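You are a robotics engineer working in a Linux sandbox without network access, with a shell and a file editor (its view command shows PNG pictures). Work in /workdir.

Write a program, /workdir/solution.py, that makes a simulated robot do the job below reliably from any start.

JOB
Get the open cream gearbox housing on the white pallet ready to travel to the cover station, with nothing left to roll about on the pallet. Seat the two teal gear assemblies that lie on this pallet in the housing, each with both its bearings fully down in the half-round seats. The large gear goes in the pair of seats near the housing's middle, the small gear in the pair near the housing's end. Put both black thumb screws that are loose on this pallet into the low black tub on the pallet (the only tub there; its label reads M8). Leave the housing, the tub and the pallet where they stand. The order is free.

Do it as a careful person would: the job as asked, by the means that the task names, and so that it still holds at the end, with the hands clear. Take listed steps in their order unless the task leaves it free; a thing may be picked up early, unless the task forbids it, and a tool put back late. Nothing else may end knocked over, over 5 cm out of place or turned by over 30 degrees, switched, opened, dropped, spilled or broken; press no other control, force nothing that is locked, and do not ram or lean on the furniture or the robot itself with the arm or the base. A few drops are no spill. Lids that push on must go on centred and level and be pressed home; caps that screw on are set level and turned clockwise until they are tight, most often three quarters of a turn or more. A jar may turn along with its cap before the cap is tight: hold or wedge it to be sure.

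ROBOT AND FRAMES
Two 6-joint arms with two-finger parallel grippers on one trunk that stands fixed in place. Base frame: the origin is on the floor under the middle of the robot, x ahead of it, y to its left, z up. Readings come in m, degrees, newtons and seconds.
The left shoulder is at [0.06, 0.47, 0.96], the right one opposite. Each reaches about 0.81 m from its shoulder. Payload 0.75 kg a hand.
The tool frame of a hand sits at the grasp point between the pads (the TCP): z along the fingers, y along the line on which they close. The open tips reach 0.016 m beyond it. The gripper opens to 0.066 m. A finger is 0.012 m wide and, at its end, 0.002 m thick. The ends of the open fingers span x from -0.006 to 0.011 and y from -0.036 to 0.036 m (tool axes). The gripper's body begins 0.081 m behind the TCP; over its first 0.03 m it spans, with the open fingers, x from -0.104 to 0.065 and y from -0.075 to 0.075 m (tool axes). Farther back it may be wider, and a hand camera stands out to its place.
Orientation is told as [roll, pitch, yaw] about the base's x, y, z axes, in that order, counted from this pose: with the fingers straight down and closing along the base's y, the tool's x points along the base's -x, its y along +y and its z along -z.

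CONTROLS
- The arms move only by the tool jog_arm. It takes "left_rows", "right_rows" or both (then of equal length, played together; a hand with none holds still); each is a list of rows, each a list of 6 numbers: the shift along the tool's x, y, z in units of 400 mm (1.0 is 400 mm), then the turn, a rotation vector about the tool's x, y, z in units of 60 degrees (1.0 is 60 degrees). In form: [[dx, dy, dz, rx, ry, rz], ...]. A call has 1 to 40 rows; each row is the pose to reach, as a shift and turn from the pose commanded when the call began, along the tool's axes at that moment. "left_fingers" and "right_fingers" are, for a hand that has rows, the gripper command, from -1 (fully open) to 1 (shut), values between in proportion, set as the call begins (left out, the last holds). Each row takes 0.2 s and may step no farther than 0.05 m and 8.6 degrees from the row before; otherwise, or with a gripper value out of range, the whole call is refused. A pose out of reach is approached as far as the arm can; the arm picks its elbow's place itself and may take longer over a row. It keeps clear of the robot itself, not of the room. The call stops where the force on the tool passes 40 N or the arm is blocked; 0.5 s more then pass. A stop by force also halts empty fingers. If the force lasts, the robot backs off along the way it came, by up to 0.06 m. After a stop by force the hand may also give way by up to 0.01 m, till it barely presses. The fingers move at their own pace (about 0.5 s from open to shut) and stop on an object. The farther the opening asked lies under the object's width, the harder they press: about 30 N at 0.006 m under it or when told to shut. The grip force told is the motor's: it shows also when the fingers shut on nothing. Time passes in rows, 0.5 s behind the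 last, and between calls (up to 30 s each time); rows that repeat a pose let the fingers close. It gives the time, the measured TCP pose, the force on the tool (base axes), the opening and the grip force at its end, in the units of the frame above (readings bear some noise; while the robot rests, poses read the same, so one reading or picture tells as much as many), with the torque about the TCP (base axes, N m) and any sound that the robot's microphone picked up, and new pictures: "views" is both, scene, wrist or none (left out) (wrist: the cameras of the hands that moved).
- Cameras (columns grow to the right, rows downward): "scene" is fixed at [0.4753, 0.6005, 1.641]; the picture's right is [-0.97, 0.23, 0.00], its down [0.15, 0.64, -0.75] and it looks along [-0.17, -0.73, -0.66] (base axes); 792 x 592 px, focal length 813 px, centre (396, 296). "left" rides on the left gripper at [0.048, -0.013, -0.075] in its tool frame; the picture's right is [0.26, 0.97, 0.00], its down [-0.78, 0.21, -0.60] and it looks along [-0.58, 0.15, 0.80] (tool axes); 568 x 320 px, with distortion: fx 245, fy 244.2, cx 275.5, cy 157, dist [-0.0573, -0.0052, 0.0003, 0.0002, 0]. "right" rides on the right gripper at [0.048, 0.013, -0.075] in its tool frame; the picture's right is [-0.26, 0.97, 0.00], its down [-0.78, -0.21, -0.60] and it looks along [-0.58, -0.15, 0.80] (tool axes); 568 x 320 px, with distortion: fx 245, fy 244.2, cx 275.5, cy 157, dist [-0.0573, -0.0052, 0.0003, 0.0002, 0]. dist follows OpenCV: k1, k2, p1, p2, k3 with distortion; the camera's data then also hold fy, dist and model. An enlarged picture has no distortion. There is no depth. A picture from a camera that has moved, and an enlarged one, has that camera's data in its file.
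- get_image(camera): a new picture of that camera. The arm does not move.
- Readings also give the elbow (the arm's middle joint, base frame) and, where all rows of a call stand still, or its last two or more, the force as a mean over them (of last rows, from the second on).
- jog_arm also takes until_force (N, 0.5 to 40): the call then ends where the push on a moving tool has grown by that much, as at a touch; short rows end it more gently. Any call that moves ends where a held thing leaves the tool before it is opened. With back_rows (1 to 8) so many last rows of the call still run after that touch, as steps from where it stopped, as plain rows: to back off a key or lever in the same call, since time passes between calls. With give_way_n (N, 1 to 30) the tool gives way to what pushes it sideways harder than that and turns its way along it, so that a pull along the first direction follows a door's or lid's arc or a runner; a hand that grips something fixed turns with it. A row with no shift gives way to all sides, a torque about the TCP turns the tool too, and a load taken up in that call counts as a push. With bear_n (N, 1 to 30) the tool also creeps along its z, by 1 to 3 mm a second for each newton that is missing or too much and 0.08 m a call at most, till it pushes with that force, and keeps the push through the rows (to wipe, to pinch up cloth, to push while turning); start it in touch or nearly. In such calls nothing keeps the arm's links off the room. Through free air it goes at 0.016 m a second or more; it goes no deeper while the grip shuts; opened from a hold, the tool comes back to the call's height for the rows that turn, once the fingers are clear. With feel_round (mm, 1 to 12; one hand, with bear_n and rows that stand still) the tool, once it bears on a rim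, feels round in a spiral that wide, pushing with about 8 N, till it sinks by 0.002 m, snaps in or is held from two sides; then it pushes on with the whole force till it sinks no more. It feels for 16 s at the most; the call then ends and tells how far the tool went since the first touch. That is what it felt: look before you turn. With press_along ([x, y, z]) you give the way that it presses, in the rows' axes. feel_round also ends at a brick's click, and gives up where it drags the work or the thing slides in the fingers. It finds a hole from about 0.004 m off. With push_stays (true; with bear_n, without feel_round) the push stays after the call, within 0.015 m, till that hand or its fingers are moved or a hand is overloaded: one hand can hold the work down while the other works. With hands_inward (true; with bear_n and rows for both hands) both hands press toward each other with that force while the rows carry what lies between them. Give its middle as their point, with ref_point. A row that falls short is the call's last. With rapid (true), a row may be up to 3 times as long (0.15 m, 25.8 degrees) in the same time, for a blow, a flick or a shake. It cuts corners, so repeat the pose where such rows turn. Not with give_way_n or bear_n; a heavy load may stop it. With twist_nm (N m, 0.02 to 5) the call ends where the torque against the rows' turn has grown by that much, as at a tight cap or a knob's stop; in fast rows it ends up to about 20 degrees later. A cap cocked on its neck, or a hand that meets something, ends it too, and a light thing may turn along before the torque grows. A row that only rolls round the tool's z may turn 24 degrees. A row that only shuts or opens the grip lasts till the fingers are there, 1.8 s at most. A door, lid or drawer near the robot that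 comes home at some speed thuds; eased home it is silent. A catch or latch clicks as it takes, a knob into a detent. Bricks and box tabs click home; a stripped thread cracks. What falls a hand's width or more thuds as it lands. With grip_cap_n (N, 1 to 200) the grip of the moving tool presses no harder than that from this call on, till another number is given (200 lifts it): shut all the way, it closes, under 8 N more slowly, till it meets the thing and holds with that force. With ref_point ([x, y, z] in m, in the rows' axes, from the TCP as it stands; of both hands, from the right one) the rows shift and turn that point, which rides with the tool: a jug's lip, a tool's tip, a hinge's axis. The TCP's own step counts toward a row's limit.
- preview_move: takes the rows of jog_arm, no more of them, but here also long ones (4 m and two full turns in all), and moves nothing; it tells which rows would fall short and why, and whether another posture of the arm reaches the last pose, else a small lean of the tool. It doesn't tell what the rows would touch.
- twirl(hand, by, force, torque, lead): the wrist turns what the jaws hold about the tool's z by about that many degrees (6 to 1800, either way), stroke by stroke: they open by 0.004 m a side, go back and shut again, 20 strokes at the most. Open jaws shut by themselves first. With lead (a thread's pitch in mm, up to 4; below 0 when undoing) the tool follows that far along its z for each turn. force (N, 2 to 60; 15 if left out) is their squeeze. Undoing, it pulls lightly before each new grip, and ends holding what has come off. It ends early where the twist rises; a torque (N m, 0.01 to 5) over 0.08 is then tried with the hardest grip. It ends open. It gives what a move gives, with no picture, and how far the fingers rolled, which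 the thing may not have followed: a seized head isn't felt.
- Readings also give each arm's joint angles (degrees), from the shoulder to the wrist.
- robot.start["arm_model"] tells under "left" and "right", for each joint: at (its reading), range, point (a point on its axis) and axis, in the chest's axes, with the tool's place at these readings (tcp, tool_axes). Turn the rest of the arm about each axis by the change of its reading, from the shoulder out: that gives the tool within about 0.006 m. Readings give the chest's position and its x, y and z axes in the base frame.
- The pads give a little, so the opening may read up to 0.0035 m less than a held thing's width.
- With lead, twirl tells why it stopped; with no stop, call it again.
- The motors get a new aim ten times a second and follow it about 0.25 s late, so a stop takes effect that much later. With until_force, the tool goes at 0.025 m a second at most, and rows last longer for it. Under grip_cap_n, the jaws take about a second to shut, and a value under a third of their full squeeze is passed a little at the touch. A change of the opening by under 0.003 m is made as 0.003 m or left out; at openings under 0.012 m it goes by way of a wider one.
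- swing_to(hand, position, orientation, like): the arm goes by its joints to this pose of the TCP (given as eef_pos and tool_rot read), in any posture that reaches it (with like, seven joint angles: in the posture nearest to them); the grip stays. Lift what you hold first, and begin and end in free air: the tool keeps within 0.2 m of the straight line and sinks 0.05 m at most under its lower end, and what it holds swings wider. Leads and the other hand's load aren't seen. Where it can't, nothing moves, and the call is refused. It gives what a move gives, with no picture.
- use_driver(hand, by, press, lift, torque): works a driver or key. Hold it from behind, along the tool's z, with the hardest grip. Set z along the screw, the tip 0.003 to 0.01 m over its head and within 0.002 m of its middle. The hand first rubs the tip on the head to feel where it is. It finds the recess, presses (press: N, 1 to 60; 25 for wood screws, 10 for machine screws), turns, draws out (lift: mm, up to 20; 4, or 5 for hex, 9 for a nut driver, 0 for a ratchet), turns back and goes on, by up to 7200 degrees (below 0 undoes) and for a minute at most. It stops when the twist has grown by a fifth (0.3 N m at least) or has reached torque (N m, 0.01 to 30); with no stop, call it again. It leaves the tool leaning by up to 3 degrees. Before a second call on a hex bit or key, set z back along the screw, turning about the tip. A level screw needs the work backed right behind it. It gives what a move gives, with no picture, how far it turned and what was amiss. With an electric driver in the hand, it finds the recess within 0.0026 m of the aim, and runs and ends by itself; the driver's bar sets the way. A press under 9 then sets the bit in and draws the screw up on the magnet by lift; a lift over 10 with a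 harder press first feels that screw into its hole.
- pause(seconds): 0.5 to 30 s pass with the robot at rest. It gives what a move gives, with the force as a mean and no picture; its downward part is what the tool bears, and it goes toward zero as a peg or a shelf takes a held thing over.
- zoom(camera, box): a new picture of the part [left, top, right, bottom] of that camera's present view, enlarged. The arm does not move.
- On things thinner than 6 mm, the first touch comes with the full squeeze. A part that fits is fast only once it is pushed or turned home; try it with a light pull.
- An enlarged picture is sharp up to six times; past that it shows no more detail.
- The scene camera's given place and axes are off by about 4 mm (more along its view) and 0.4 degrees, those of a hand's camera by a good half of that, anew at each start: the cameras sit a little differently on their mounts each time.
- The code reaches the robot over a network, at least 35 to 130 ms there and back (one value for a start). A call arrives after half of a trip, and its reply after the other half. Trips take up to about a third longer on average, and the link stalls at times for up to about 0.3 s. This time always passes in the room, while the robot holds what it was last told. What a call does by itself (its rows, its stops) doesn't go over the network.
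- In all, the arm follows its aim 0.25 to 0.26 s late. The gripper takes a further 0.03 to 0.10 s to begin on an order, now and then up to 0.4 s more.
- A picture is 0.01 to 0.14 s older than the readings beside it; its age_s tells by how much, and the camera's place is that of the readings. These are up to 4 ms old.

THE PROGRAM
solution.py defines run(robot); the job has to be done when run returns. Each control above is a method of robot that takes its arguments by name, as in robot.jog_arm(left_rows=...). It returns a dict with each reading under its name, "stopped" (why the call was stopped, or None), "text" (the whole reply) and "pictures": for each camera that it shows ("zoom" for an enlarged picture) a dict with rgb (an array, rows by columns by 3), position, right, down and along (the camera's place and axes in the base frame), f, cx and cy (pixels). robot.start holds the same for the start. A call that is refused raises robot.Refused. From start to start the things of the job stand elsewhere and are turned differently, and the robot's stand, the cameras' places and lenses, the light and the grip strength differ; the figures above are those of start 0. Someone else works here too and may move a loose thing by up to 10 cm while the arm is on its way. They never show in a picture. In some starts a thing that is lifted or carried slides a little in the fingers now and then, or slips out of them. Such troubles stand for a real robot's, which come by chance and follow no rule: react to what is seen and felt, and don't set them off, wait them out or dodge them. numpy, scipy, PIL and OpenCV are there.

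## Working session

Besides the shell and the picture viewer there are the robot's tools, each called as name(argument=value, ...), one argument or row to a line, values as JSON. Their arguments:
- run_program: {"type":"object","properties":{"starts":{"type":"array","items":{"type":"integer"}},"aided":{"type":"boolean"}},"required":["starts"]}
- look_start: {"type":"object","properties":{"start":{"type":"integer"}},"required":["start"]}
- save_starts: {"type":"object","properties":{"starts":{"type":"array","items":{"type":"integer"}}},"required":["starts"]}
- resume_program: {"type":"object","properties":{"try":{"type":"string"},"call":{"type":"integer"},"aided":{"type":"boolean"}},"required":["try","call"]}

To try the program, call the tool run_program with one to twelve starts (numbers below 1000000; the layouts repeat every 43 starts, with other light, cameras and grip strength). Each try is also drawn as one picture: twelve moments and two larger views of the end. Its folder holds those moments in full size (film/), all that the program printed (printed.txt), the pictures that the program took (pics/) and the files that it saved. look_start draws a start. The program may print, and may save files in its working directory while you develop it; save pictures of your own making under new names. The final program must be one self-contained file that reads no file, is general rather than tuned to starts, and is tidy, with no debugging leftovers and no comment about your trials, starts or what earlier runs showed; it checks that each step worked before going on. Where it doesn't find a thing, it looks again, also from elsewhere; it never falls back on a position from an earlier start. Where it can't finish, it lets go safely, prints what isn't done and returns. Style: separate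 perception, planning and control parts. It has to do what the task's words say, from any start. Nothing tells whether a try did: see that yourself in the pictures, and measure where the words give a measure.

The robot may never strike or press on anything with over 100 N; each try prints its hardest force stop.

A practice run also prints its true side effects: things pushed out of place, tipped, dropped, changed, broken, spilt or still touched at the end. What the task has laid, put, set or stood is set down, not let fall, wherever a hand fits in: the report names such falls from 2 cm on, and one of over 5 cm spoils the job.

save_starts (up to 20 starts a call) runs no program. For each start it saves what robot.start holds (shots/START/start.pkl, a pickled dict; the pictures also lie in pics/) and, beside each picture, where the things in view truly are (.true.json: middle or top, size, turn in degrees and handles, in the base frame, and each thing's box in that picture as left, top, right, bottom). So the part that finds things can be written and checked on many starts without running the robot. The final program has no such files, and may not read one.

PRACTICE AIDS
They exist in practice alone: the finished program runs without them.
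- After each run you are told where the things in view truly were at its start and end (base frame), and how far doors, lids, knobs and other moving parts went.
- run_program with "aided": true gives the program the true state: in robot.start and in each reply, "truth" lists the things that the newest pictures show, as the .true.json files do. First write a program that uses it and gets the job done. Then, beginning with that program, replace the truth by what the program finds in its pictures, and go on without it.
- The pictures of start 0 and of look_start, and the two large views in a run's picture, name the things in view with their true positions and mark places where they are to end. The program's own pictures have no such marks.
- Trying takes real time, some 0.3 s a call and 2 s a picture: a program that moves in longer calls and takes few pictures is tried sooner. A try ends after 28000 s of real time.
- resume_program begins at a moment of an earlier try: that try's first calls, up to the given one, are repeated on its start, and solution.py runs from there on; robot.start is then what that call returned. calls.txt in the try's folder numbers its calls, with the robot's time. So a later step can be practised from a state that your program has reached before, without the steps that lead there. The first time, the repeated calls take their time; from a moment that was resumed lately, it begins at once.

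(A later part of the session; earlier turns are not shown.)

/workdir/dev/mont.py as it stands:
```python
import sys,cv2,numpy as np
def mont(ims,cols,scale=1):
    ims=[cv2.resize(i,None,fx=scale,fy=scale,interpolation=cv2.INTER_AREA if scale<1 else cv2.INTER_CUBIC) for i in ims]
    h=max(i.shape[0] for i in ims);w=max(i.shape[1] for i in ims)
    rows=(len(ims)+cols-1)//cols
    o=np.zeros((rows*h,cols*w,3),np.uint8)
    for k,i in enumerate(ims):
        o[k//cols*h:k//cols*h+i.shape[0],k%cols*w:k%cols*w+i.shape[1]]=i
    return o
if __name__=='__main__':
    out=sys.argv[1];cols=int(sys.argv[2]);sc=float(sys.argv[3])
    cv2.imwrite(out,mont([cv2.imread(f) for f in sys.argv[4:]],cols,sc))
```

View /workdir/dev/m1.png

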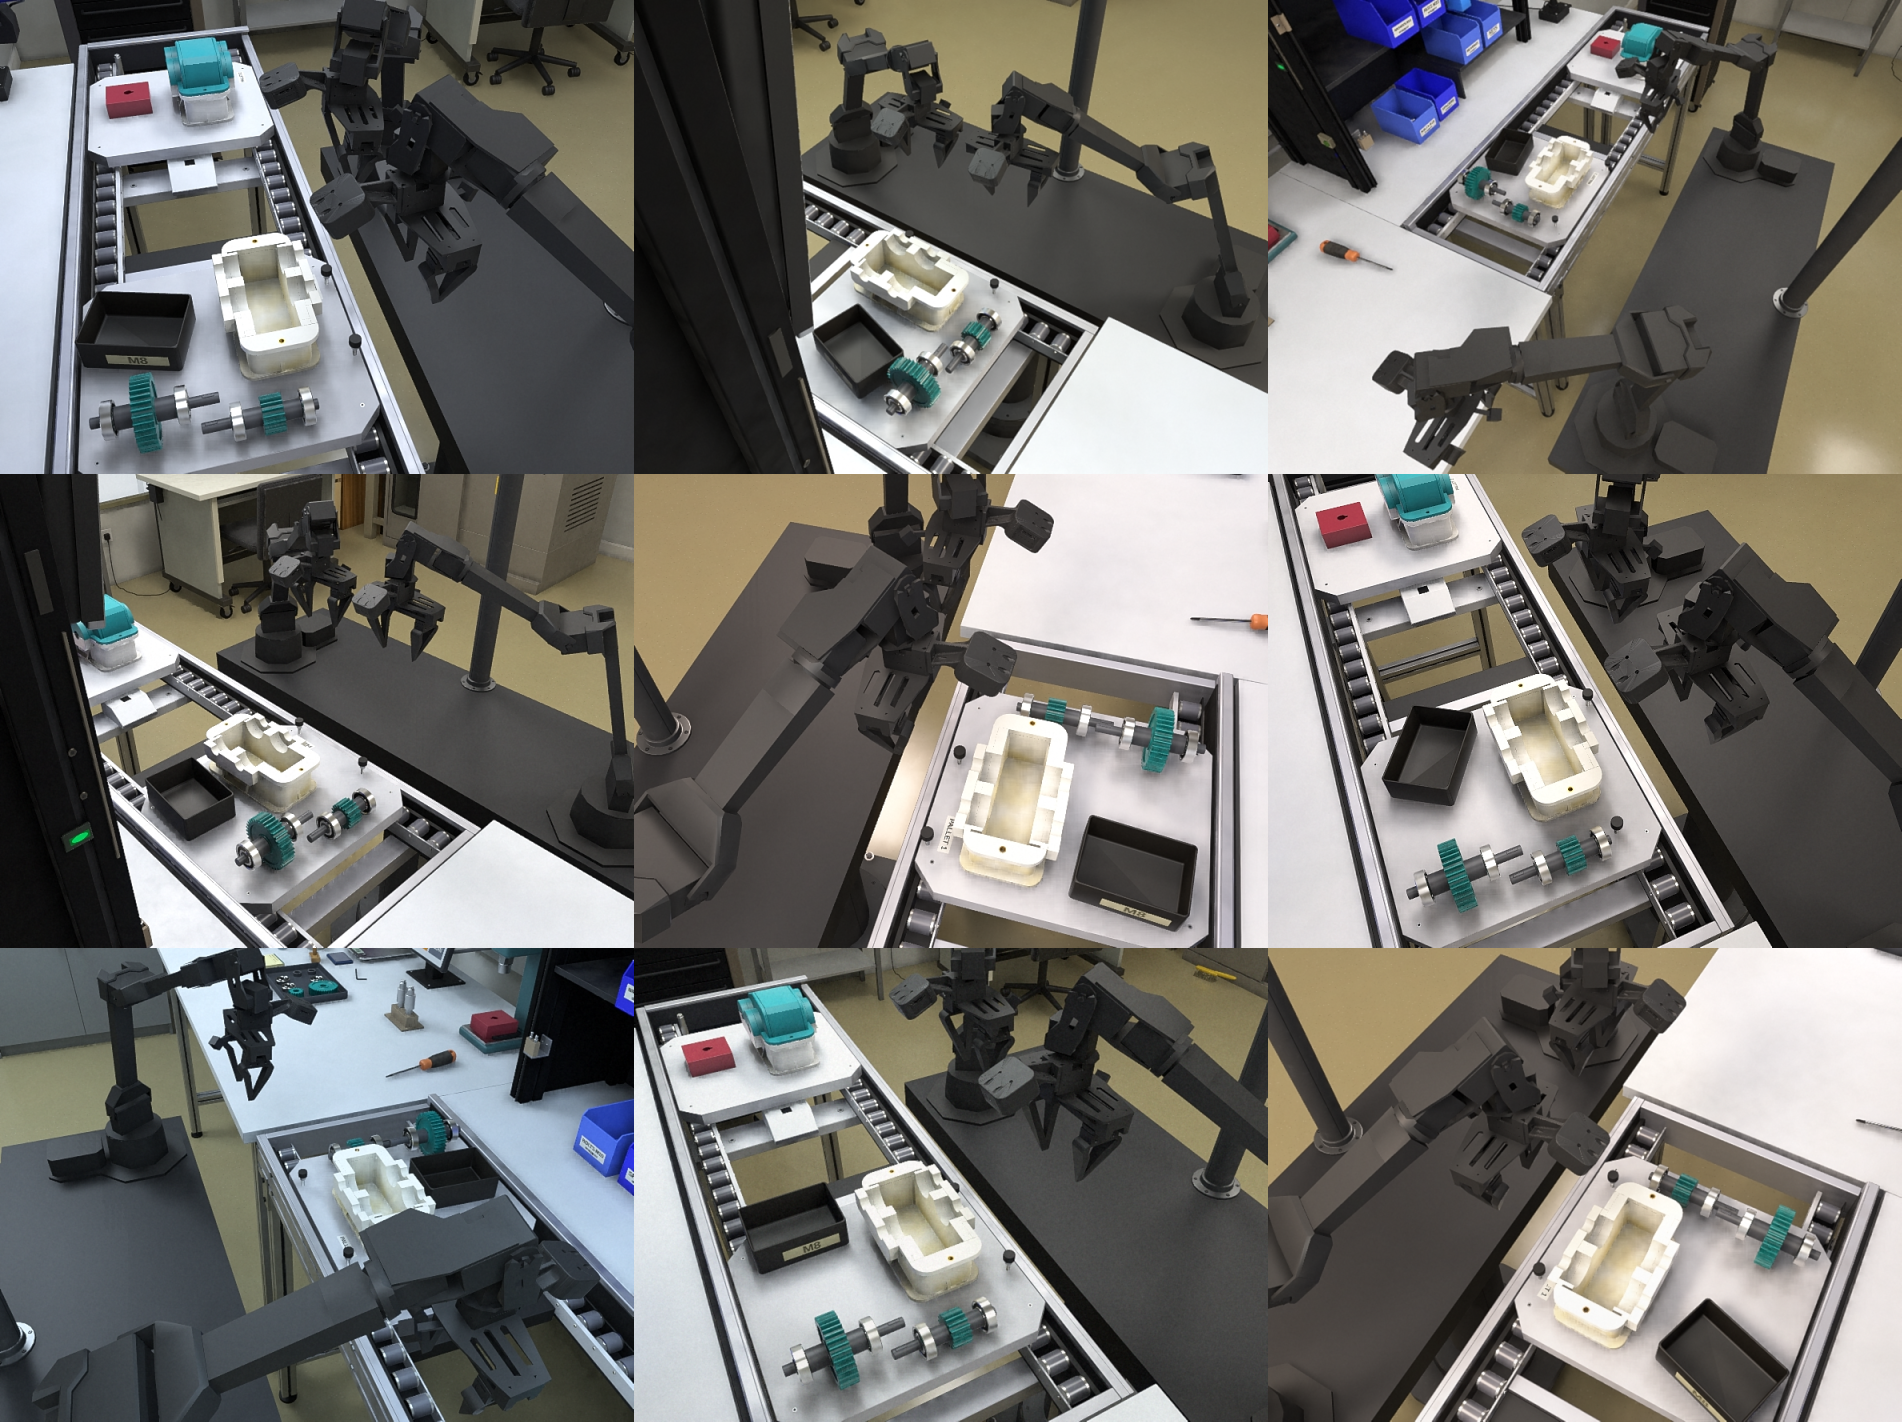

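```bash
cd /workdir; cat > dev/tab.py <<'E'
import json,pickle,glob,numpy as np
def truth(i):
    th={}
    for c in ['scene','left','right']:
        for t in json.load(open(f'/workdir/shots/{i}/pics/000_{c}.true.json'))['things']:
            if t['name'] in('track roller',):continue
            k=(t['name'],tuple(t.get('centre',t.get('top'))))
            if k not in th: th[k]=t
    return list(th.values())
if __name__=='__main__':
  for i in range(32):
    s=pickle.load(open(f'shots/{i}/start.pkl','rb'))
    T=truth(i)
    def g(n): return [t for t in T if t['name']==n and t.get('centre',[0,0])[1]>-.4]
    def f(n): return ' '.join('(%.3f %.3f %4d%s)'%(t['centre'][0],t['centre'][1],t['yaw'],'' if not t['tilt'] else ' T%d'%t['tilt']) for t in g(n))
    print(i,'H',f('gearbox housing'),'S',f('small gear assembly'),'L',f('large gear assembly'),'T',f('parts tub'),'s',f('thumb screw'),g('gearbox housing')[0]['foot_top_z'][0], 'cam',np.round(s['pictures']['scene']['position'],2),int(s['pictures']['scene']['f']))
E
python3 dev/tab.py; python3 dev/mont.py dev/m1.png 4 0.6 shots/{9,10,11,12,13,14,15,16,17,18,19,20,21,22,23,24}/pics/000_scene.png
```

```text
0 H (0.395 -0.040  180) S (0.423 0.128  180) L (0.573 0.103  180) T (0.580 -0.052  163) s (0.291 0.045 -170) (0.294 -0.100  118) 0.92 cam [0.48 0.6  1.64] 813
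1 H (0.395 -0.040  180) S (0.423 0.128  180) L (0.573 0.103  180) T (0.564 -0.025   74) s (0.303 0.092  170) (0.290 -0.120   71) 0.92 cam [1.02 0.48 1.89] 813
2 H (0.495 -0.041  180) S (0.523 0.127  180) L (0.673 0.102  180) T (0.677 -0.064  100) s (0.427 0.107  134) (0.392 -0.149   13) 0.92 cam [0.04 0.72 1.84] 540
3 H (0.497 -0.016 -177) S (0.473 0.177  180) L (0.623 0.152  180) T (0.642 -0.042  -94) s (0.353 0.105 -111) (0.350 -0.074  162) 0.92 cam [1.08 0.73 1.71] 813
4 H (0.395 -0.040  180) S (0.423 0.128  180) L (0.573 0.103  180) T (0.560 -0.101   -4) s (0.301 0.019  160) (0.292 -0.119  -91) 0.92 cam [ 0.43 -0.5   1.73] 813
5 H (0.395 -0.041  180) S (0.423 0.127  180) L (0.573 0.102  180) T (0.554 -0.107   57) s (0.346 0.111  106) (0.291 -0.117 -108) 0.92 cam [0.54 0.45 1.73] 767
6 H (0.445 0.010  180) S (0.473 0.178  180) L (0.623 0.153  180) T (0.611 0.034  177) s (0.346 0.136   66) (0.351 -0.089    3) 0.92 cam [ 0.06 -0.75  1.67] 774
7 H (0.395 -0.041  180) S (0.423 0.127  180) L (0.573 0.102  180) T (0.557 -0.146  180) s (0.299 0.058  -24) (0.302 -0.108  148) 0.92 cam [0.64 0.53 1.6 ] 754
8 H (0.395 -0.041  180) S (0.423 0.127  180) L (0.573 0.102  180) T (0.575 -0.102  -19) s (0.315 0.095   60) (0.297 -0.099  138) 0.92 cam [ 0.55 -0.42  1.77] 793
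9 H (0.395 -0.040  180) S (0.423 0.128  180) L (0.573 0.103  180) T (0.584 0.003    3) s (0.292 0.029   51) (0.301 -0.090   29) 0.92 cam [ 0.83 -0.62  1.94] 813
10 H (0.397 -0.093    1) S (0.423 0.127  180) L (0.573 0.102  180) T (0.577 -0.087   36) s (0.328 0.120  -98) (0.301 -0.049   28) 0.92 cam [0.53 0.57 1.63] 812
11 H (0.434 -0.056    9) S (0.423 0.127  180) L (0.573 0.102  180) T (0.589 -0.087   93) s (0.318 0.017   -7) (0.291 -0.072  -79) 0.92 cam [ 0.57 -0.41  1.75] 771
12 H (0.404 0.030 -176) S (0.423 0.228  180) L (0.573 0.203  180) T (0.574 0.004 -114) s (0.368 0.172  -67) (0.292 0.031  113) 0.92 cam [ 0.01 -0.76  1.65] 799
13 H (0.395 0.010  180) S (0.423 0.178  180) L (0.573 0.153  180) T (0.563 -0.048  144) s (0.299 0.097   29) (0.299 0.012  -63) 0.92 cam [0.35 0.45 1.79] 656
14 H (0.395 -0.040  180) S (0.423 0.128  180) L (0.573 0.103  180) T (0.563 -0.063  170) s (0.316 0.119 -128) (0.302 -0.156 -160) 0.92 cam [ 0.97 -0.16  1.59] 813
15 H (0.445 0.110  180) S (0.473 0.278  180) L (0.623 0.253  180) T (0.647 0.047 -106) s (0.350 0.220  -75) (0.391 -0.022   34) 0.92 cam [ 0.08 -0.67  1.74] 635
16 H (0.395 -0.040  180) S (0.423 0.128  180) L (0.573 0.103  180) T (0.562 -0.025  -82) s (0.322 0.127  -15) (0.293 -0.122 -111) 0.92 cam [0.54 0.44 1.74] 716
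17 H (0.445 0.010  180) S (0.473 0.178  180) L (0.623 0.153  180) T (0.608 -0.058  109) s (0.364 0.180   97) (0.347 -0.058  -89) 0.92 cam [ 0.2  -0.63  1.52] 813
18 H (0.395 0.060  180) S (0.423 0.228  180) L (0.573 0.203  180) T (0.580 0.088 -157) s (0.334 0.214   54) (0.298 -0.054  -54) 0.92 cam [0.69 0.62 2.07] 813
19 H (0.395 -0.041  180) S (0.423 0.127  180) L (0.573 0.102  180) T (0.575 -0.127 -100) s (0.321 0.152 -152) (0.386 -0.172 -131) 0.92 cam [ 0.55 -0.48  1.73] 746
20 H (0.445 0.010  180) S (0.473 0.178  180) L (0.623 0.153  180) T (0.626 -0.008  127) s (0.349 0.042  146) (0.353 -0.041  -55) 0.92 cam [0.64 0.59 1.56] 734
21 H (0.445 0.009  180) S (0.473 0.177  180) L (0.623 0.152  180) T (0.612 0.030 -152) s (0.386 0.197  106) (0.379 -0.122  -16) 0.92 cam [ 0.79 -0.37  1.69] 813
22 H (0.395 -0.041  180) S (0.423 0.127  180) L (0.573 0.102  180) T (0.587 -0.064 -108) s (0.345 0.150   -8) (0.371 -0.173  -94) 0.92 cam [ 0.74 -0.41  1.68] 776
23 H (0.395 -0.041  180) S (0.423 0.127  180) L (0.573 0.102  180) T (0.551 -0.036  105) s (0.321 0.120 -155) (0.295 -0.147  103) 0.92 cam [0.67 0.55 1.57] 747
24 H (0.395 -0.040  180) S (0.423 0.128  180) L (0.573 0.103  180) T (0.582 -0.053  -55) s (0.339 0.108  109) (0.296 -0.149  127) 0.92 cam [0.74 0.43 1.67] 677
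25 H (0.445 0.010  180) S (0.473 0.178  180) L (0.623 0.153  180) T (0.621 -0.040   62) s (0.368 0.201   28) (0.407 -0.122   87) 0.92 cam [ 0.77 -0.37  1.68] 749
26 H (0.445 0.110  180) S (0.473 0.278  180) L (0.623 0.253  180) T (0.622 0.113   48) s (0.365 0.244   -2) (0.352 0.043  140) 0.92 cam [0.35 0.68 2.12] 813
27 H (0.395 -0.041  180) S (0.423 0.127  180) L (0.573 0.102  180) T (0.574 -0.114   72) s (0.302 0.028  -40) (0.295 -0.141  132) 0.92 cam [0.57 0.79 1.89] 813
28 H (0.445 0.010  180) S (0.473 0.178  180) L (0.623 0.153  180) T (0.616 -0.003 -152) s (0.370 0.187  161) (0.356 -0.087    7) 0.92 cam [ 0.51 -0.44  1.74] 797
29 H (0.395 0.010  180) S (0.423 0.178  180) L (0.573 0.153  180) T (0.580 0.034  -16) s (0.298 0.071  -93) (0.298 -0.032  122) 0.92 cam [ 0.04 -0.63  1.77] 680
30 H (0.419 0.024  175) S (0.473 0.177  180) L (0.623 0.152  180) T (0.593 -0.092   -3) s (0.392 0.168   -9) (0.386 -0.125  103) 0.92 cam [1.07 0.75 2.3 ] 813
31 H (0.395 -0.040  180) S (0.423 0.128  180) L (0.573 0.103  180) T (0.562 -0.029  134) s (0.306 0.136    9) (0.295 -0.090 -119) 0.92 cam [0.64 0.82 1.87] 813
```

View /workdir/dev/m1.png

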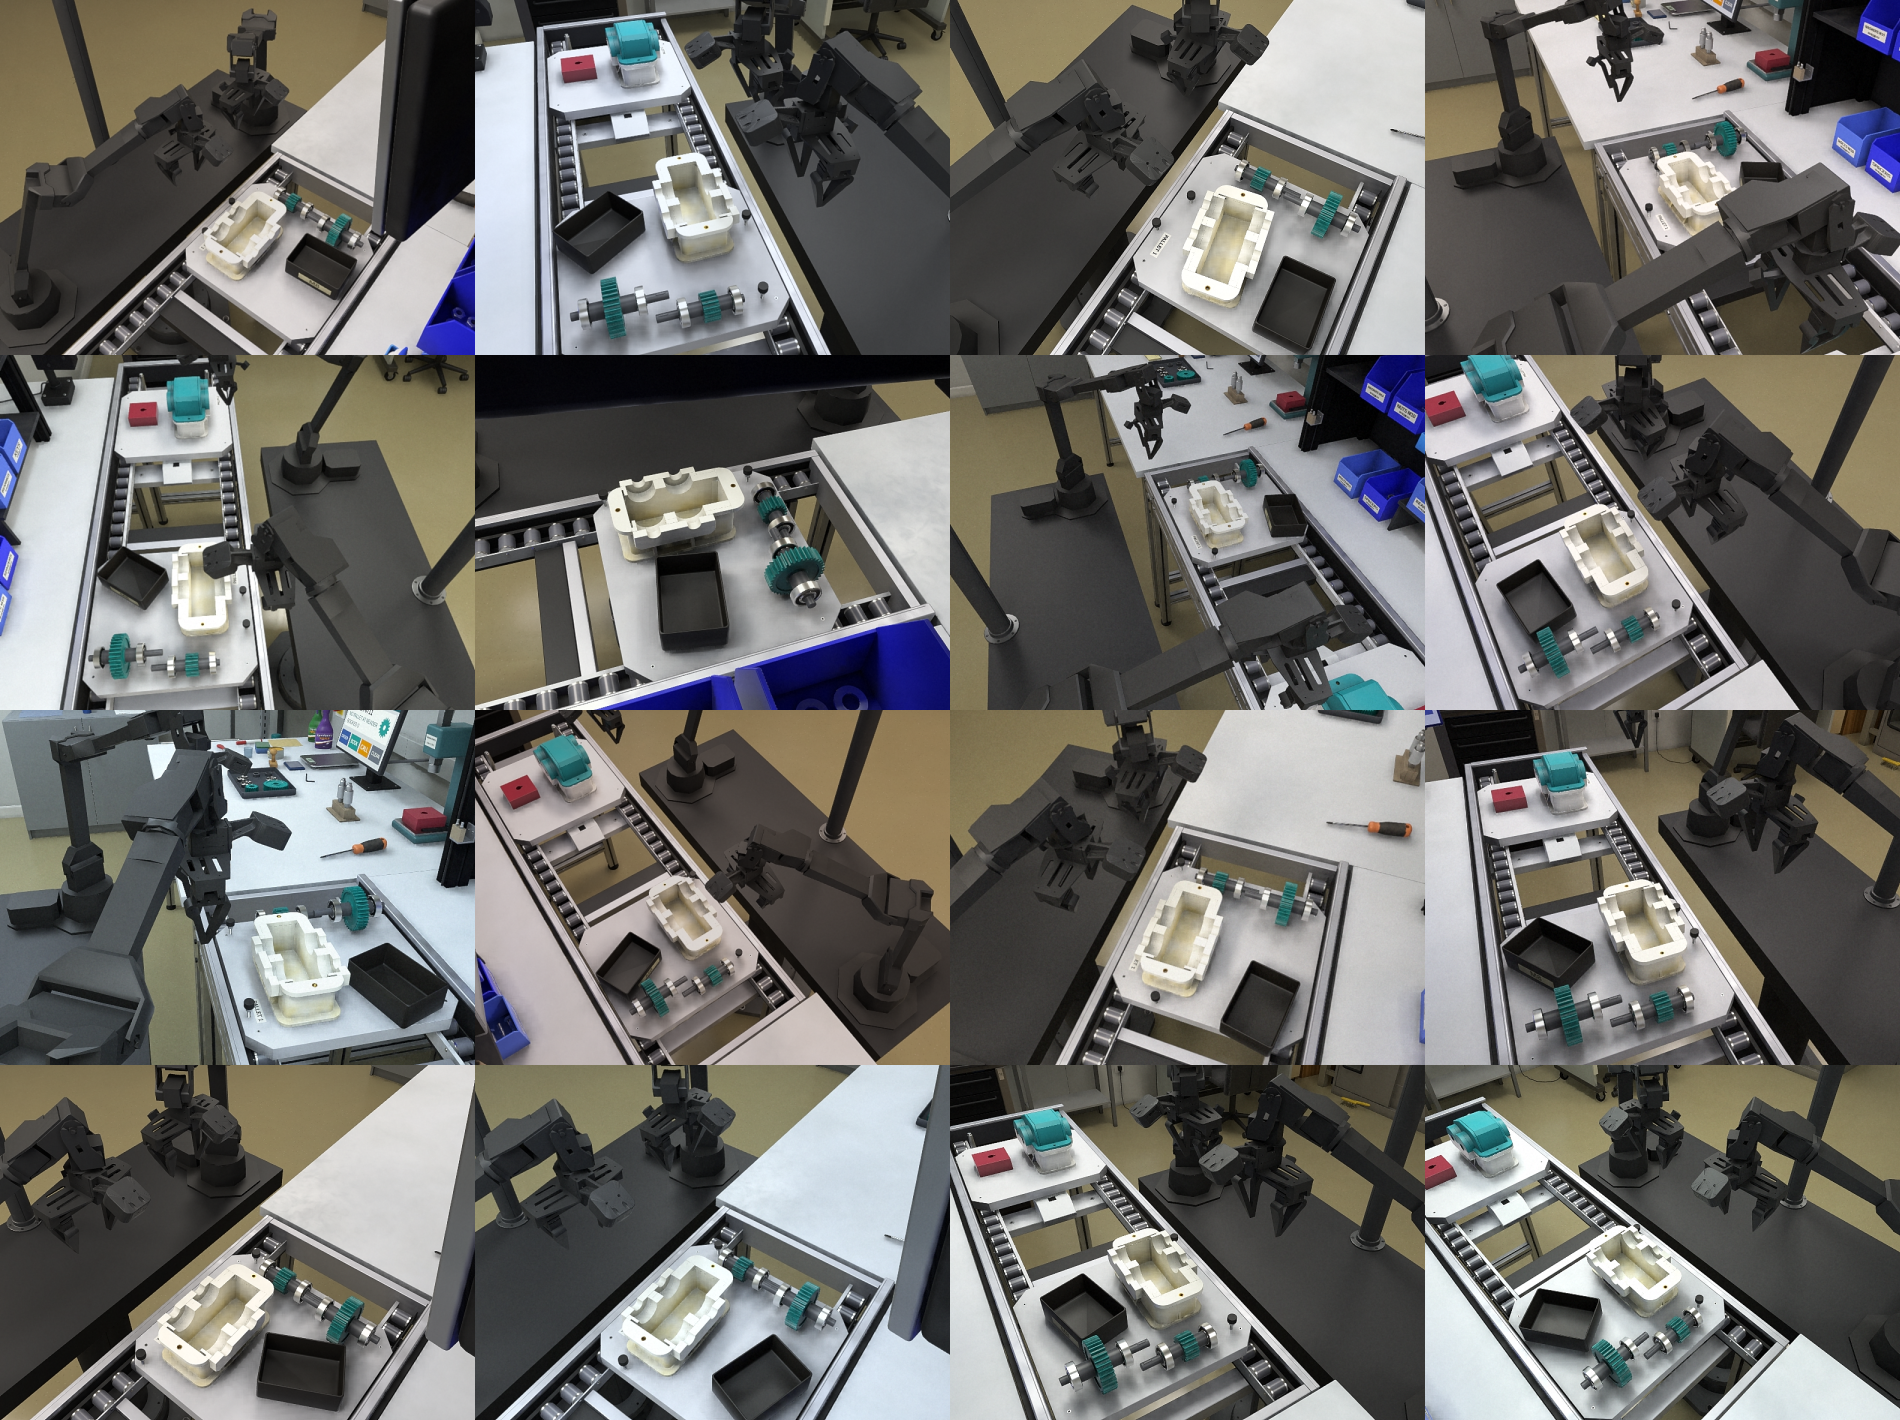

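```bash
cd /workdir; cat > solution.py <<'E'
import numpy as np, pickle
def proj(p,X):
    d=np.array(X)-p['position']
    z=d@p['along']
    return np.array([p['cx']+p['f']*(d@p['right'])/z,p['cy']+p['f']*(d@p['down'])/z]),z
def run(robot):
    T=robot.start['truth']
    print(type(T), str(T)[:1500])
    p=robot.start['pictures']['scene']
    things=T if isinstance(T,list) else T['things']
    out=[]
    for n,r in [('gearbox housing',.1),('large gear assembly',.08),('small gear assembly',.08),('parts tub',.08),('thumb screw',.03)]:
        t=[t for t in things if t['name']==n and t['centre'][1]>-.4][0]
        c,z=proj(p,t['centre'])
        h=max(r*p['f']/z,50); w=h*792/592
        box=[int(max(0,c[0]-w)),int(max(0,c[1]-h)),int(min(792,c[0]+w)),int(min(592,c[1]+h))]
        q=robot.zoom(camera='scene',box=box)
        print(box,q['text'],{k:(v if k!='rgb' else v.shape) for k,v in q['pictures']['zoom'].items()})
        out.append(q)
    q=robot.zoom(camera='left',box=[100,50,300,250])
    print(q['text'],{k:(v if k!='rgb' else v.shape) for k,v in q['pictures']['zoom'].items()})
    q=robot.zoom(camera='left',box=[0,0,568,320])
    print(q['text'],{k:(v if k!='rgb' else v.shape) for k,v in q['pictures']['zoom'].items()})
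    q=robot.preview_move(left_rows=[[-1,0,0.3,0,0,0]])
    print(q)
E
```

```text
(no output)
```

run_program(
  starts=[0,4,14],
  aided=true,
)

```text
start 0: the program ran to its end; ended at 1 s after 8 calls; force stops 0; side effects: none; picture: runs/003_start0/film.png
truly, at the start (base frame, m): small gear assembly middle [0.423, 0.128, 0.944], turned 180.0 degrees; near housing's input seat top [0.395, -0.093, 0.974], turned 180.0 degrees; large gear assembly middle [0.573, 0.103, 0.966], turned 180.0 degrees; near housing's output seat top [0.395, -0.027, 0.974], turned 180.0 degrees; thumb screw middle [0.291, 0.045, 0.937], turned -170.0 degrees; parts tub middle [0.58, -0.052, 0.946], turned 163.0 degrees; thumb screw middle [0.294, -0.1, 0.937], turned 118.0 degrees; gearbox housing middle [0.395, -0.04, 0.959], turned 180.0 degrees; input shaft middle [0.427, 0.128, 0.944], turned to -0.0 degrees (shut 0.0, open 360.0); track roller middle [0.31, 0.154, 0.88], turned to 0.0 degrees (shut 0.0, open 360.0); track roller middle [0.31, 0.2, 0.88], turned to 0.0 degrees (shut 0.0, open 360.0); track roller middle [0.31, 0.245, 0.88], turned to 0.0 degrees (shut 0.0, open 360.0); track roller middle [0.31, -0.21, 0.88], turned to 0.0 degrees (shut 0.0, open 360.0); workpiece pallet middle [0.473, -0.007, 0.907], turned 180.0 degrees; track roller middle [0.31, -0.255, 0.88], turned to 0.0 degrees (shut 0.0, open 360.0); track roller middle [0.31, -0.301, 0.88], turned to 0.0 degrees (shut 0.0, open 360.0)
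truly, at the end (base frame, m): small gear assembly middle [0.423, 0.128, 0.944], turned 180.0 degrees; near housing's input seat top [0.395, -0.093, 0.974], turned 180.0 degrees; large gear assembly middle [0.573, 0.103, 0.966], turned 180.0 degrees; near housing's output seat top [0.395, -0.027, 0.974], turned 180.0 degrees; thumb screw middle [0.291, 0.045, 0.937], turned -170.0 degrees; parts tub middle [0.58, -0.052, 0.946], turned 163.0 degrees; thumb screw middle [0.294, -0.1, 0.937], turned 118.0 degrees; gearbox housing middle [0.395, -0.04, 0.959], turned 180.0 degrees; input shaft middle [0.427, 0.128, 0.944], turned to -0.0 degrees (shut 0.0, open 360.0); track roller middle [0.31, 0.154, 0.88], turned to 0.0 degrees (shut 0.0, open 360.0); track roller middle [0.31, 0.2, 0.88], turned to 0.0 degrees (shut 0.0, open 360.0); track roller middle [0.31, 0.245, 0.88], turned to 0.0 degrees (shut 0.0, open 360.0); track roller middle [0.31, -0.21, 0.88], turned to 0.0 degrees (shut 0.0, open 360.0); workpiece pallet middle [0.473, -0.007, 0.907], turned 180.0 degrees; track roller middle [0.31, -0.255, 0.88], turned to 0.0 degrees (shut 0.0, open 360.0); track roller middle [0.31, -0.301, 0.88], turned to 0.0 degrees (shut 0.0, open 360.0)
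truly, parts that move: input shaft turns from 0 (shut) to 360 (open) degrees: -0 at the start, -0 to -0 on the way, -0 at the end; track roller turns from 0 (shut) to 360 (open) degrees: 0 at the start, 0 to 0 on the way, 0 at the end; track roller turns from 0 (shut) to 360 (open) degrees: 0 at the start, 0 to 0 on the way, 0 at the end; track roller turns from 0 (shut) to 360 (open) degrees: 0 at the start, 0 to 0 on the way, 0 at the end; track roller turns from 0 (shut) to 360 (open) degrees: 0 at the start, 0 to 0 on the way, 0 at the end; track roller turns from 0 (shut) to 360 (open) degrees: 0 at the start, 0 to 0 on the way, 0 at the end; track roller turns from 0 (shut) to 360 (open) degrees: 0 at the start, 0 to 0 on the way, 0 at the end
)', 'truth': [{'name': 'small gear assembly', 'centre': [0.423, 0.128, 0.944], 'size': [0.102, 0.047, 0.047], 'yaw': 180.0, 'tilt': 0, 'foot_top_z': [0.921, 0.968]}, {'name': "near housing's input seat", 'top': [0.395, -0.093, 0.974], 'size': [0.106, 0.048], 'yaw': 180.0}, {'name': 'large gear assembly', 'centre': [0.573, 0.103, 0.966], 'size': [0.102, 0.047, 0.047], 'yaw': 180.0, 'tilt': 0, 'foot_top_z': [0.943, 0.99]}, {'name': "near housing's output seat", 'top': [0.395, -0.027, 0.974], 'size': [0.106, 0.048], 'yaw': 180.0}, {'name': 'thumb screw', 'centre': [0.291, 0.045, 0.937], 'size': [0.018, 0.018, 0.034], 'yaw': -170.0, 'tilt': 0, 'foot_top_z': [0.92, 0.954]}, {'name': 'parts tub', 'centre': [0.58, -0.052, 0.946], 'size': [0.14, 0.1, 0.052], 'yaw': 163.0, 'tilt': 0, 'foot_top_z': [0.92, 0.972]}, {'name': 'thumb screw', 'centre': [0.294, -0.1, 0.937], 'size': [0.018, 0.018, 0.034], 'yaw': 118.0, 'tilt': 0, 'foot_top_z': [0.92, 0.954]}, {'name': 'gearbox housing', 'centre': [0.395, -0.04, 0.959], 'size': [0.134, 0.221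, 0.078], 'yaw': 180.0, 'tilt': 0, 'foot_top_z': [0.92, 0.998]}, {'name': 'input shaft', 'centre': [0.427, 0.128, 0.944], 'handles': [[0.501, 0.128, 0.944]], 'moves': 'turns', 'axis': [-1.0, 0.0, 0.0], 'pivot': [0.423, 0.128, 0.944], 'now': -0.0, 'shut_open': [0.0, 360.0]}, {'name': 'track roller', 'centre': [0.31, 0.154, 0.88], 'moves': 'turns', 'axis': [-1.0, 0.0, 0.0], 'pivot': [0.31, 0.154, 0.88], 'now': 0.0, 'shut_open': [0.0, 360.0]}, {'name': 'track roller', 'centre': [0.31, 0.2, 0.88], 'moves': 'turns', 'axis': [-1.0, 0.0, 0.0], 'pivot': [0.31, 0.2, 0.88], 'now': 0.0, 'shut_open': [0.0, 360.0]}, {'name': 'track roller', 'centre': [0.31, 0.245, 0.88], 'moves': 'turns', 'axis': [-1.0, 0.0, 0.0], 'pivot': [0.31, 0.245, 0.88], 'now': 0.0, 'shut_open': [0.0, 360.0]}, {'name': 'track roller', 'centre': [0.31, -0.21, 0.88], 'moves': 'turns', 'axis': [-1.0, 0.0, 0.0], 'pivot': [0.31, -0.21, 0.88], 'now': 0.0, 'shut_open': [0.0, 360.0]}, {'name': 'workpiece pallet', 'centre': [0.473, -0.007, 0.907], 'size': [0.382, 0.35, 0.026], 'yaw': 180.0, 'tilt': 0, 'foot_top_z': [0.894, 0.92]}, {'name': 'track roller', 'centre': [0.31, -0.255, 0.88], 'moves': 'turns', 'axis': [-1.0, 0.0, 0.0], 'pivot': [0.31, -0.255, 0.88], 'now': 0.0, 'shut_open': [0.0, 360.0]}, {'name': 'track roller', 'centre': [0.31, -0.301, 0.88], 'moves': 'turns', 'axis': [-1.0, 0.0, 0.0], 'pivot': [0.31, -0.301, 0.88], 'now': 0.0, 'shut_open': [0.0, 360.0]}], 'pictures': {}}

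start 4: the program ran to its end; ended at 1 s after 8 calls; force stops 0; side effects: none; picture: runs/003_start4/film.png
truly, at the start (base frame, m): small gear assembly middle [0.423, 0.128, 0.944], turned 180.0 degrees; near housing's input seat top [0.395, -0.093, 0.974], turned 180.0 degrees; large gear assembly middle [0.573, 0.103, 0.966], turned 180.0 degrees; near housing's output seat top [0.395, -0.027, 0.974], turned 180.0 degrees; thumb screw middle [0.301, 0.019, 0.937], turned 160.0 degrees; parts tub middle [0.56, -0.101, 0.946], turned -4.0 degrees; thumb screw middle [0.292, -0.119, 0.937], turned -91.0 degrees; gearbox housing middle [0.395, -0.04, 0.959], turned 180.0 degrees; input shaft middle [0.427, 0.128, 0.944], turned to -0.0 degrees (shut 0.0, open 360.0); track roller middle [0.31, 0.154, 0.88], turned to 0.0 degrees (shut 0.0, open 360.0); track roller middle [0.31, -0.164, 0.88], turned to 0.0 degrees (shut 0.0, open 360.0); track roller middle [0.31, 0.2, 0.88], turned to 0.0 degrees (shut 0.0, open 360.0); track roller middle [0.31, -0.21, 0.88], turned to 0.0 degrees (shut 0.0, open 360.0); track roller middle [0.31, 0.245, 0.88], turned to 0.0 degrees (shut 0.0, open 360.0); track roller middle [0.31, -0.255, 0.88], turned to 0.0 degrees (shut 0.0, open 360.0); workpiece pallet middle [0.473, -0.007, 0.907], turned 180.0 degrees
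truly, at the end (base frame, m): small gear assembly middle [0.423, 0.128, 0.944], turned 180.0 degrees; near housing's input seat top [0.395, -0.093, 0.974], turned 180.0 degrees; large gear assembly middle [0.573, 0.103, 0.966], turned 180.0 degrees; near housing's output seat top [0.395, -0.027, 0.974], turned 180.0 degrees; thumb screw middle [0.301, 0.019, 0.937], turned 160.0 degrees; parts tub middle [0.56, -0.101, 0.946], turned -4.0 degrees; thumb screw middle [0.292, -0.119, 0.937], turned -91.0 degrees; gearbox housing middle [0.395, -0.04, 0.959], turned 180.0 degrees; input shaft middle [0.427, 0.128, 0.944], turned to -0.0 degrees (shut 0.0, open 360.0); track roller middle [0.31, 0.154, 0.88], turned to 0.0 degrees (shut 0.0, open 360.0); track roller middle [0.31, -0.164, 0.88], turned to 0.0 degrees (shut 0.0, open 360.0); track roller middle [0.31, 0.2, 0.88], turned to 0.0 degrees (shut 0.0, open 360.0); track roller middle [0.31, -0.21, 0.88], turned to 0.0 degrees (shut 0.0, open 360.0); track roller middle [0.31, 0.245, 0.88], turned to 0.0 degrees (shut 0.0, open 360.0); track roller middle [0.31, -0.255, 0.88], turned to 0.0 degrees (shut 0.0, open 360.0); workpiece pallet middle [0.473, -0.007, 0.907], turned 180.0 degrees
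truly, parts that move: input shaft turns from 0 (shut) to 360 (open) degrees: -0 at the start, -0 to -0 on the way, -0 at the end; track roller turns from 0 (shut) to 360 (open) degrees: 0 at the start, 0 to 0 on the way, 0 at the end; track roller turns from 0 (shut) to 360 (open) degrees: 0 at the start, 0 to 0 on the way, 0 at the end; track roller turns from 0 (shut) to 360 (open) degrees: 0 at the start, 0 to 0 on the way, 0 at the end; track roller turns from 0 (shut) to 360 (open) degrees: 0 at the start, 0 to 0 on the way, 0 at the end; track roller turns from 0 (shut) to 360 (open) degrees: 0 at the start, 0 to 0 on the way, 0 at the end; track roller turns from 0 (shut) to 360 (open) degrees: 0 at the start, 0 to 0 on the way, 0 at the end
)', 'truth': [{'name': 'small gear assembly', 'centre': [0.423, 0.128, 0.944], 'size': [0.102, 0.047, 0.047], 'yaw': 180.0, 'tilt': 0, 'foot_top_z': [0.921, 0.968]}, {'name': "near housing's input seat", 'top': [0.395, -0.093, 0.974], 'size': [0.106, 0.048], 'yaw': 180.0}, {'name': 'large gear assembly', 'centre': [0.573, 0.103, 0.966], 'size': [0.102, 0.047, 0.047], 'yaw': 180.0, 'tilt': 0, 'foot_top_z': [0.943, 0.99]}, {'name': "near housing's output seat", 'top': [0.395, -0.027, 0.974], 'size': [0.106, 0.048], 'yaw': 180.0}, {'name': 'thumb screw', 'centre': [0.301, 0.019, 0.937], 'size': [0.018, 0.018, 0.034], 'yaw': 160.0, 'tilt': 0, 'foot_top_z': [0.92, 0.954]}, {'name': 'parts tub', 'centre': [0.56, -0.101, 0.946], 'size': [0.14, 0.1, 0.052], 'yaw': -4.0, 'tilt': 0, 'foot_top_z': [0.92, 0.972]}, {'name': 'thumb screw', 'centre': [0.292, -0.119, 0.937], 'size': [0.018, 0.018, 0.034], 'yaw': -91.0, 'tilt': 0, 'foot_top_z': [0.92, 0.954]}, {'name': 'gearbox housing', 'centre': [0.395, -0.04, 0.959], 'size': [0.134, 0.221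, 0.078], 'yaw': 180.0, 'tilt': 0, 'foot_top_z': [0.92, 0.998]}, {'name': 'input shaft', 'centre': [0.427, 0.128, 0.944], 'handles': [[0.501, 0.128, 0.944]], 'moves': 'turns', 'axis': [-1.0, 0.0, 0.0], 'pivot': [0.423, 0.128, 0.944], 'now': -0.0, 'shut_open': [0.0, 360.0]}, {'name': 'track roller', 'centre': [0.31, 0.154, 0.88], 'moves': 'turns', 'axis': [-1.0, 0.0, 0.0], 'pivot': [0.31, 0.154, 0.88], 'now': 0.0, 'shut_open': [0.0, 360.0]}, {'name': 'track roller', 'centre': [0.31, -0.164, 0.88], 'moves': 'turns', 'axis': [-1.0, 0.0, 0.0], 'pivot': [0.31, -0.164, 0.88], 'now': 0.0, 'shut_open': [0.0, 360.0]}, {'name': 'track roller', 'centre': [0.31, 0.2, 0.88], 'moves': 'turns', 'axis': [-1.0, 0.0, 0.0], 'pivot': [0.31, 0.2, 0.88], 'now': 0.0, 'shut_open': [0.0, 360.0]}, {'name': 'track roller', 'centre': [0.31, -0.21, 0.88], 'moves': 'turns', 'axis': [-1.0, 0.0, 0.0], 'pivot': [0.31, -0.21, 0.88], 'now': 0.0, 'shut_open': [0.0, 360.0]}, {'name': 'track roller', 'centre': [0.31, 0.245, 0.88], 'moves': 'turns', 'axis': [-1.0, 0.0, 0.0], 'pivot': [0.31, 0.245, 0.88], 'now': 0.0, 'shut_open': [0.0, 360.0]}, {'name': 'track roller', 'centre': [0.31, -0.255, 0.88], 'moves': 'turns', 'axis': [-1.0, 0.0, 0.0], 'pivot': [0.31, -0.255, 0.88], 'now': 0.0, 'shut_open': [0.0, 360.0]}, {'name': 'workpiece pallet', 'centre': [0.473, -0.007, 0.907], 'size': [0.382, 0.35, 0.026], 'yaw': 180.0, 'tilt': 0, 'foot_top_z': [0.894, 0.92]}], 'pictures': {}}

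start 14: the program ran to its end; ended at 1 s after 8 calls; force stops 0; side effects: none; picture: runs/003_start14/film.png
truly, at the start (base frame, m): small gear assembly middle [0.423, 0.128, 0.944], turned 180.0 degrees; near housing's input seat top [0.395, -0.093, 0.974], turned 180.0 degrees; large gear assembly middle [0.573, 0.103, 0.966], turned 180.0 degrees; near housing's output seat top [0.395, -0.027, 0.974], turned 180.0 degrees; thumb screw middle [0.316, 0.119, 0.937], turned -128.0 degrees; parts tub middle [0.563, -0.063, 0.946], turned 170.0 degrees; thumb screw middle [0.302, -0.156, 0.937], turned -160.0 degrees; gearbox housing middle [0.395, -0.04, 0.959], turned 180.0 degrees; input shaft middle [0.427, 0.128, 0.944], turned to -0.0 degrees (shut 0.0, open 360.0); track roller middle [0.31, 0.154, 0.88], turned to 0.0 degrees (shut 0.0, open 360.0); track roller middle [0.31, 0.2, 0.88], turned to 0.0 degrees (shut 0.0, open 360.0); track roller middle [0.31, -0.21, 0.88], turned to 0.0 degrees (shut 0.0, open 360.0); track roller middle [0.31, 0.245, 0.88], turned to 0.0 degrees (shut 0.0, open 360.0); workpiece pallet middle [0.473, -0.007, 0.907], turned 180.0 degrees; track roller middle [0.31, -0.255, 0.88], turned to 0.0 degrees (shut 0.0, open 360.0); output shaft middle [0.572, 0.103, 0.966], turned to 0.0 degrees (shut 0.0, open 360.0)
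truly, at the end (base frame, m): small gear assembly middle [0.423, 0.128, 0.944], turned 180.0 degrees; near housing's input seat top [0.395, -0.093, 0.974], turned 180.0 degrees; large gear assembly middle [0.573, 0.103, 0.966], turned 180.0 degrees; near housing's output seat top [0.395, -0.027, 0.974], turned 180.0 degrees; thumb screw middle [0.316, 0.119, 0.937], turned -128.0 degrees; parts tub middle [0.563, -0.063, 0.946], turned 170.0 degrees; thumb screw middle [0.302, -0.156, 0.937], turned -160.0 degrees; gearbox housing middle [0.395, -0.04, 0.959], turned 180.0 degrees; input shaft middle [0.427, 0.128, 0.944], turned to -0.0 degrees (shut 0.0, open 360.0); track roller middle [0.31, 0.154, 0.88], turned to 0.0 degrees (shut 0.0, open 360.0); track roller middle [0.31, 0.2, 0.88], turned to 0.0 degrees (shut 0.0, open 360.0); track roller middle [0.31, -0.21, 0.88], turned to 0.0 degrees (shut 0.0, open 360.0); track roller middle [0.31, 0.245, 0.88], turned to 0.0 degrees (shut 0.0, open 360.0); workpiece pallet middle [0.473, -0.007, 0.907], turned 180.0 degrees; track roller middle [0.31, -0.255, 0.88], turned to 0.0 degrees (shut 0.0, open 360.0); output shaft middle [0.572, 0.103, 0.966], turned to 0.0 degrees (shut 0.0, open 360.0)
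truly, parts that move: input shaft turns from 0 (shut) to 360 (open) degrees: -0 at the start, -0 to -0 on the way, -0 at the end; track roller turns from 0 (shut) to 360 (open) degrees: 0 at the start, 0 to 0 on the way, 0 at the end; track roller turns from 0 (shut) to 360 (open) degrees: 0 at the start, 0 to 0 on the way, 0 at the end; track roller turns from 0 (shut) to 360 (open) degrees: 0 at the start, 0 to 0 on the way, 0 at the end; track roller turns from 0 (shut) to 360 (open) degrees: 0 at the start, 0 to 0 on the way, 0 at the end; track roller turns from 0 (shut) to 360 (open) degrees: 0 at the start, 0 to 0 on the way, 0 at the end; output shaft turns from 0 (shut) to 360 (open) degrees: 0 at the start, 0 to 0 on the way, 0 at the end
y', 'centre': [0.423, 0.128, 0.944], 'size': [0.102, 0.047, 0.047], 'yaw': 180.0, 'tilt': 0, 'foot_top_z': [0.921, 0.968]}, {'name': "near housing's input seat", 'top': [0.395, -0.093, 0.974], 'size': [0.106, 0.048], 'yaw': 180.0}, {'name': 'large gear assembly', 'centre': [0.573, 0.103, 0.966], 'size': [0.102, 0.047, 0.047], 'yaw': 180.0, 'tilt': 0, 'foot_top_z': [0.943, 0.99]}, {'name': "near housing's output seat", 'top': [0.395, -0.027, 0.974], 'size': [0.106, 0.048], 'yaw': 180.0}, {'name': 'thumb screw', 'centre': [0.316, 0.119, 0.937], 'size': [0.018, 0.018, 0.034], 'yaw': -128.0, 'tilt': 0, 'foot_top_z': [0.92, 0.954]}, {'name': 'parts tub', 'centre': [0.563, -0.063, 0.946], 'size': [0.14, 0.1, 0.052], 'yaw': 170.0, 'tilt': 0, 'foot_top_z': [0.92, 0.972]}, {'name': 'thumb screw', 'centre': [0.302, -0.156, 0.937], 'size': [0.018, 0.018, 0.034], 'yaw': -160.0, 'tilt': 0, 'foot_top_z': [0.92, 0.954]}, {'name': 'gearbox housing', 'centre': [0.395, -0.04, 0.959], 'size': [0.134, 0.221, 0.078], 'yaw': 180.0, 'tilt': 0, 'foot_top_z':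 [0.92, 0.998]}, {'name': 'input shaft', 'centre': [0.427, 0.128, 0.944], 'handles': [[0.501, 0.128, 0.944]], 'moves': 'turns', 'axis': [-1.0, 0.0, 0.0], 'pivot': [0.423, 0.128, 0.944], 'now': -0.0, 'shut_open': [0.0, 360.0]}, {'name': 'track roller', 'centre': [0.31, 0.154, 0.88], 'moves': 'turns', 'axis': [-1.0, 0.0, 0.0], 'pivot': [0.31, 0.154, 0.88], 'now': 0.0, 'shut_open': [0.0, 360.0]}, {'name': 'track roller', 'centre': [0.31, 0.2, 0.88], 'moves': 'turns', 'axis': [-1.0, 0.0, 0.0], 'pivot': [0.31, 0.2, 0.88], 'now': 0.0, 'shut_open': [0.0, 360.0]}, {'name': 'track roller', 'centre': [0.31, -0.21, 0.88], 'moves': 'turns', 'axis': [-1.0, 0.0, 0.0], 'pivot': [0.31, -0.21, 0.88], 'now': 0.0, 'shut_open': [0.0, 360.0]}, {'name': 'track roller', 'centre': [0.31, 0.245, 0.88], 'moves': 'turns', 'axis': [-1.0, 0.0, 0.0], 'pivot': [0.31, 0.245, 0.88], 'now': 0.0, 'shut_open': [0.0, 360.0]}, {'name': 'workpiece pallet', 'centre': [0.473, -0.007, 0.907], 'size': [0.382, 0.35, 0.026], 'yaw': 180.0, 'tilt': 0, 'foot_top_z': [0.894, 0.92]}, {'name': 'track roller', 'centre': [0.31, -0.255, 0.88], 'moves': 'turns', 'axis': [-1.0, 0.0, 0.0], 'pivot': [0.31, -0.255, 0.88], 'now': 0.0, 'shut_open': [0.0, 360.0]}, {'name': 'output shaft', 'centre': [0.572, 0.103, 0.966], 'handles': [[0.495, 0.103, 0.966]], 'moves': 'turns', 'axis': [-1.0, 0.0, 0.0], 'pivot': [0.573, 0.103, 0.966], 'now': 0.0, 'shut_open': [0.0, 360.0]}], 'pictures': {}}
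```

```bash
cd /workdir; ls -R runs/003_start4; cat runs/003_start4/calls.txt; cut -c1-900 runs/003_start4/printed.txt | tail -n +2 | head -60
```

```text
runs/003_start4:
calls.txt
film
film.png
pics
printed.txt
solution.py

runs/003_start4/film:
00_0s.png
01_0s.png
02_0s.png
03_0s.png
04_0s.png
05_0s.png
06_1s.png
07_1s.png
08_1s.png
09_1s.png
10_1s.png
11_1s.png

runs/003_start4/pics:
000_left.json
000_left.png
000_right.json
000_right.png
000_scene.json
000_scene.png
001_zoom.json
001_zoom.png
002_zoom.json
002_zoom.png
003_zoom.json
003_zoom.png
004_zoom.json
004_zoom.png
005_zoom.json
005_zoom.png
006_zoom.json
006_zoom.png
007_zoom.json
007_zoom.png
1 0.1 s zoom
2 0.1 s zoom
3 0.2 s zoom
4 0.3 s zoom
5 0.4 s zoom
6 0.5 s zoom
7 0.5 s zoom
8 0.6 s preview_move
[354, 308, 600, 492] 3.22 times; it has an f, cx and cy of its own {'position': array([ 0.4276, -0.4983,  1.7275]), 'right': array([0.9652, 0.2613, 0.    ]), 'down': array([ 0.2067, -0.7633, -0.6121]), 'along': array([-0.16  ,  0.5908, -0.7908]), 'f': 2616.6, 'cx': 135.4, 'cy': -38.6, 'age_s': 0.099, 'rgb': (592, 792, 3)}
[561, 258, 748, 398] 4.23 times; it has an f, cx and cy of its own {'position': array([ 0.4276, -0.4983,  1.7275]), 'right': array([0.9652, 0.2613, 0.    ]), 'down': array([ 0.2067, -0.7633, -0.6121]), 'along': array([-0.16  ,  0.5908, -0.7908]), 'f': 3438.9, 'cx': -697.1, 'cy': 160.7, 'age_s': 0.102, 'rgb': (592, 792, 3)}
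[438, 230, 614, 362] 4.48 times; it has an f, cx and cy of its own {'position': array([ 0.4276, -0.4983,  1.7275]), 'right': array([0.9652, 0.2613, 0.    ]), 'down': array([ 0.2067, -0.7633, -0.6121]), 'along': array([-0.16  ,  0.5908, -0.7908]), 'f': 3647.3, 'cx': -187.0, 'cy': 296.0, 'age_s': 0.105, 'rgb': (592, 792, 3)}
[517, 415, 727, 572] 3.77 times; it has an f, cx and cy of its own {'position': array([ 0.4276, -0.4983,  1.7275]), 'right': array([0.9652, 0.2613, 0.    ]), 'down': array([ 0.2067, -0.7633, -0.6121]), 'along': array([-0.16  ,  0.5908, -0.7908]), 'f': 3066.5, 'cx': -456.2, 'cy': -448.7, 'age_s': 0.118, 'rgb': (592, 792, 3)}
[340, 299, 473, 399] 5.92 times; it has an f, cx and cy of its own {'position': array([ 0.4276, -0.4983,  1.7275]), 'right': array([0.9652, 0.2613, 0.    ]), 'down': array([ 0.2067, -0.7633, -0.6121]), 'along': array([-0.16  ,  0.5908, -0.7908]), 'f': 4814.5, 'cx': 333.8, 'cy': -17.8, 'age_s': 0.098, 'rgb': (592, 792, 3)}
1.52 times; it has an f, cx and cy of its own {'position': array([0.2164, 0.1098, 1.2355]), 'right': array([-0.2564,  0.9665,  0.0124]), 'down': array([0.7787, 0.199 , 0.5949]), 'along': array([ 0.5724,  0.1622, -0.8037]), 'f': 371.3, 'cx': 404.8, 'cy': 171.0, 'age_s': 0.094, 'rgb': (319, 568, 3)}
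0.77 times; it has an f, cx and cy of its own {'position': array([0.2164, 0.1098, 1.2355]), 'right': array([-0.2564,  0.9665,  0.0124]), 'down': array([0.7787, 0.199 , 0.595 ]), 'along': array([ 0.5725,  0.1622, -0.8037]), 'f': 188.0, 'cx': 266.3, 'cy': 155.4, 'age_s': 0.097, 'rgb': (319, 568, 3)}
{'stopped': None, 'text': 'left hand would fall short: row 1 (row 1: joint 5 at its end (1 is at the shoulder); short by 0.272 m and 0.0 degrees; no clear posture reaches the last pose from here)', 'left hand would fall short': 'row 1 (row 1: joint 5 at its end (1 is at the shoulder); short by 0.272 m and 0.0 degrees; no clear posture reaches the last pose from here)', 'truth': [{'name': 'small gear assembly', 'centre': [0.423, 0.128, 0.944], 'size': [0.102, 0.047, 0.047], 'yaw': 180.0, 'tilt': 0, 'foot_top_z': [0.921, 0.968]}, {'name': "near housing's input seat", 'top': [0.395, -0.093, 0.974], 'size': [0.106, 0.048], 'yaw': 180.0}, {'name': 'large gear assembly', 'centre': [0.573, 0.103, 0.966], 'size': [0.102, 0.047, 0.047], 'yaw': 180.0, 'tilt': 0, 'foot_top_z': [0.943, 0.99]}, {'name': "near housing's output seat", 'top': [0.395, -0.027, 0.974], 'size': [0.106, 0.048], 'yaw': 180.0}
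```

```bash
cd /workdir; python3 dev/mont.py dev/m1.png 2 1.2 runs/003_start{4,14,0}/pics/001_zoom.png runs/003_start4/pics/005_zoom.png;  python3 dev/mont.py dev/m2.png 2 1.0 runs/003_start{4,0}/pics/00{2,3}_zoom.png runs/003_start14/pics/00{2,4}_zoom.png
```

```text
(no output)
```

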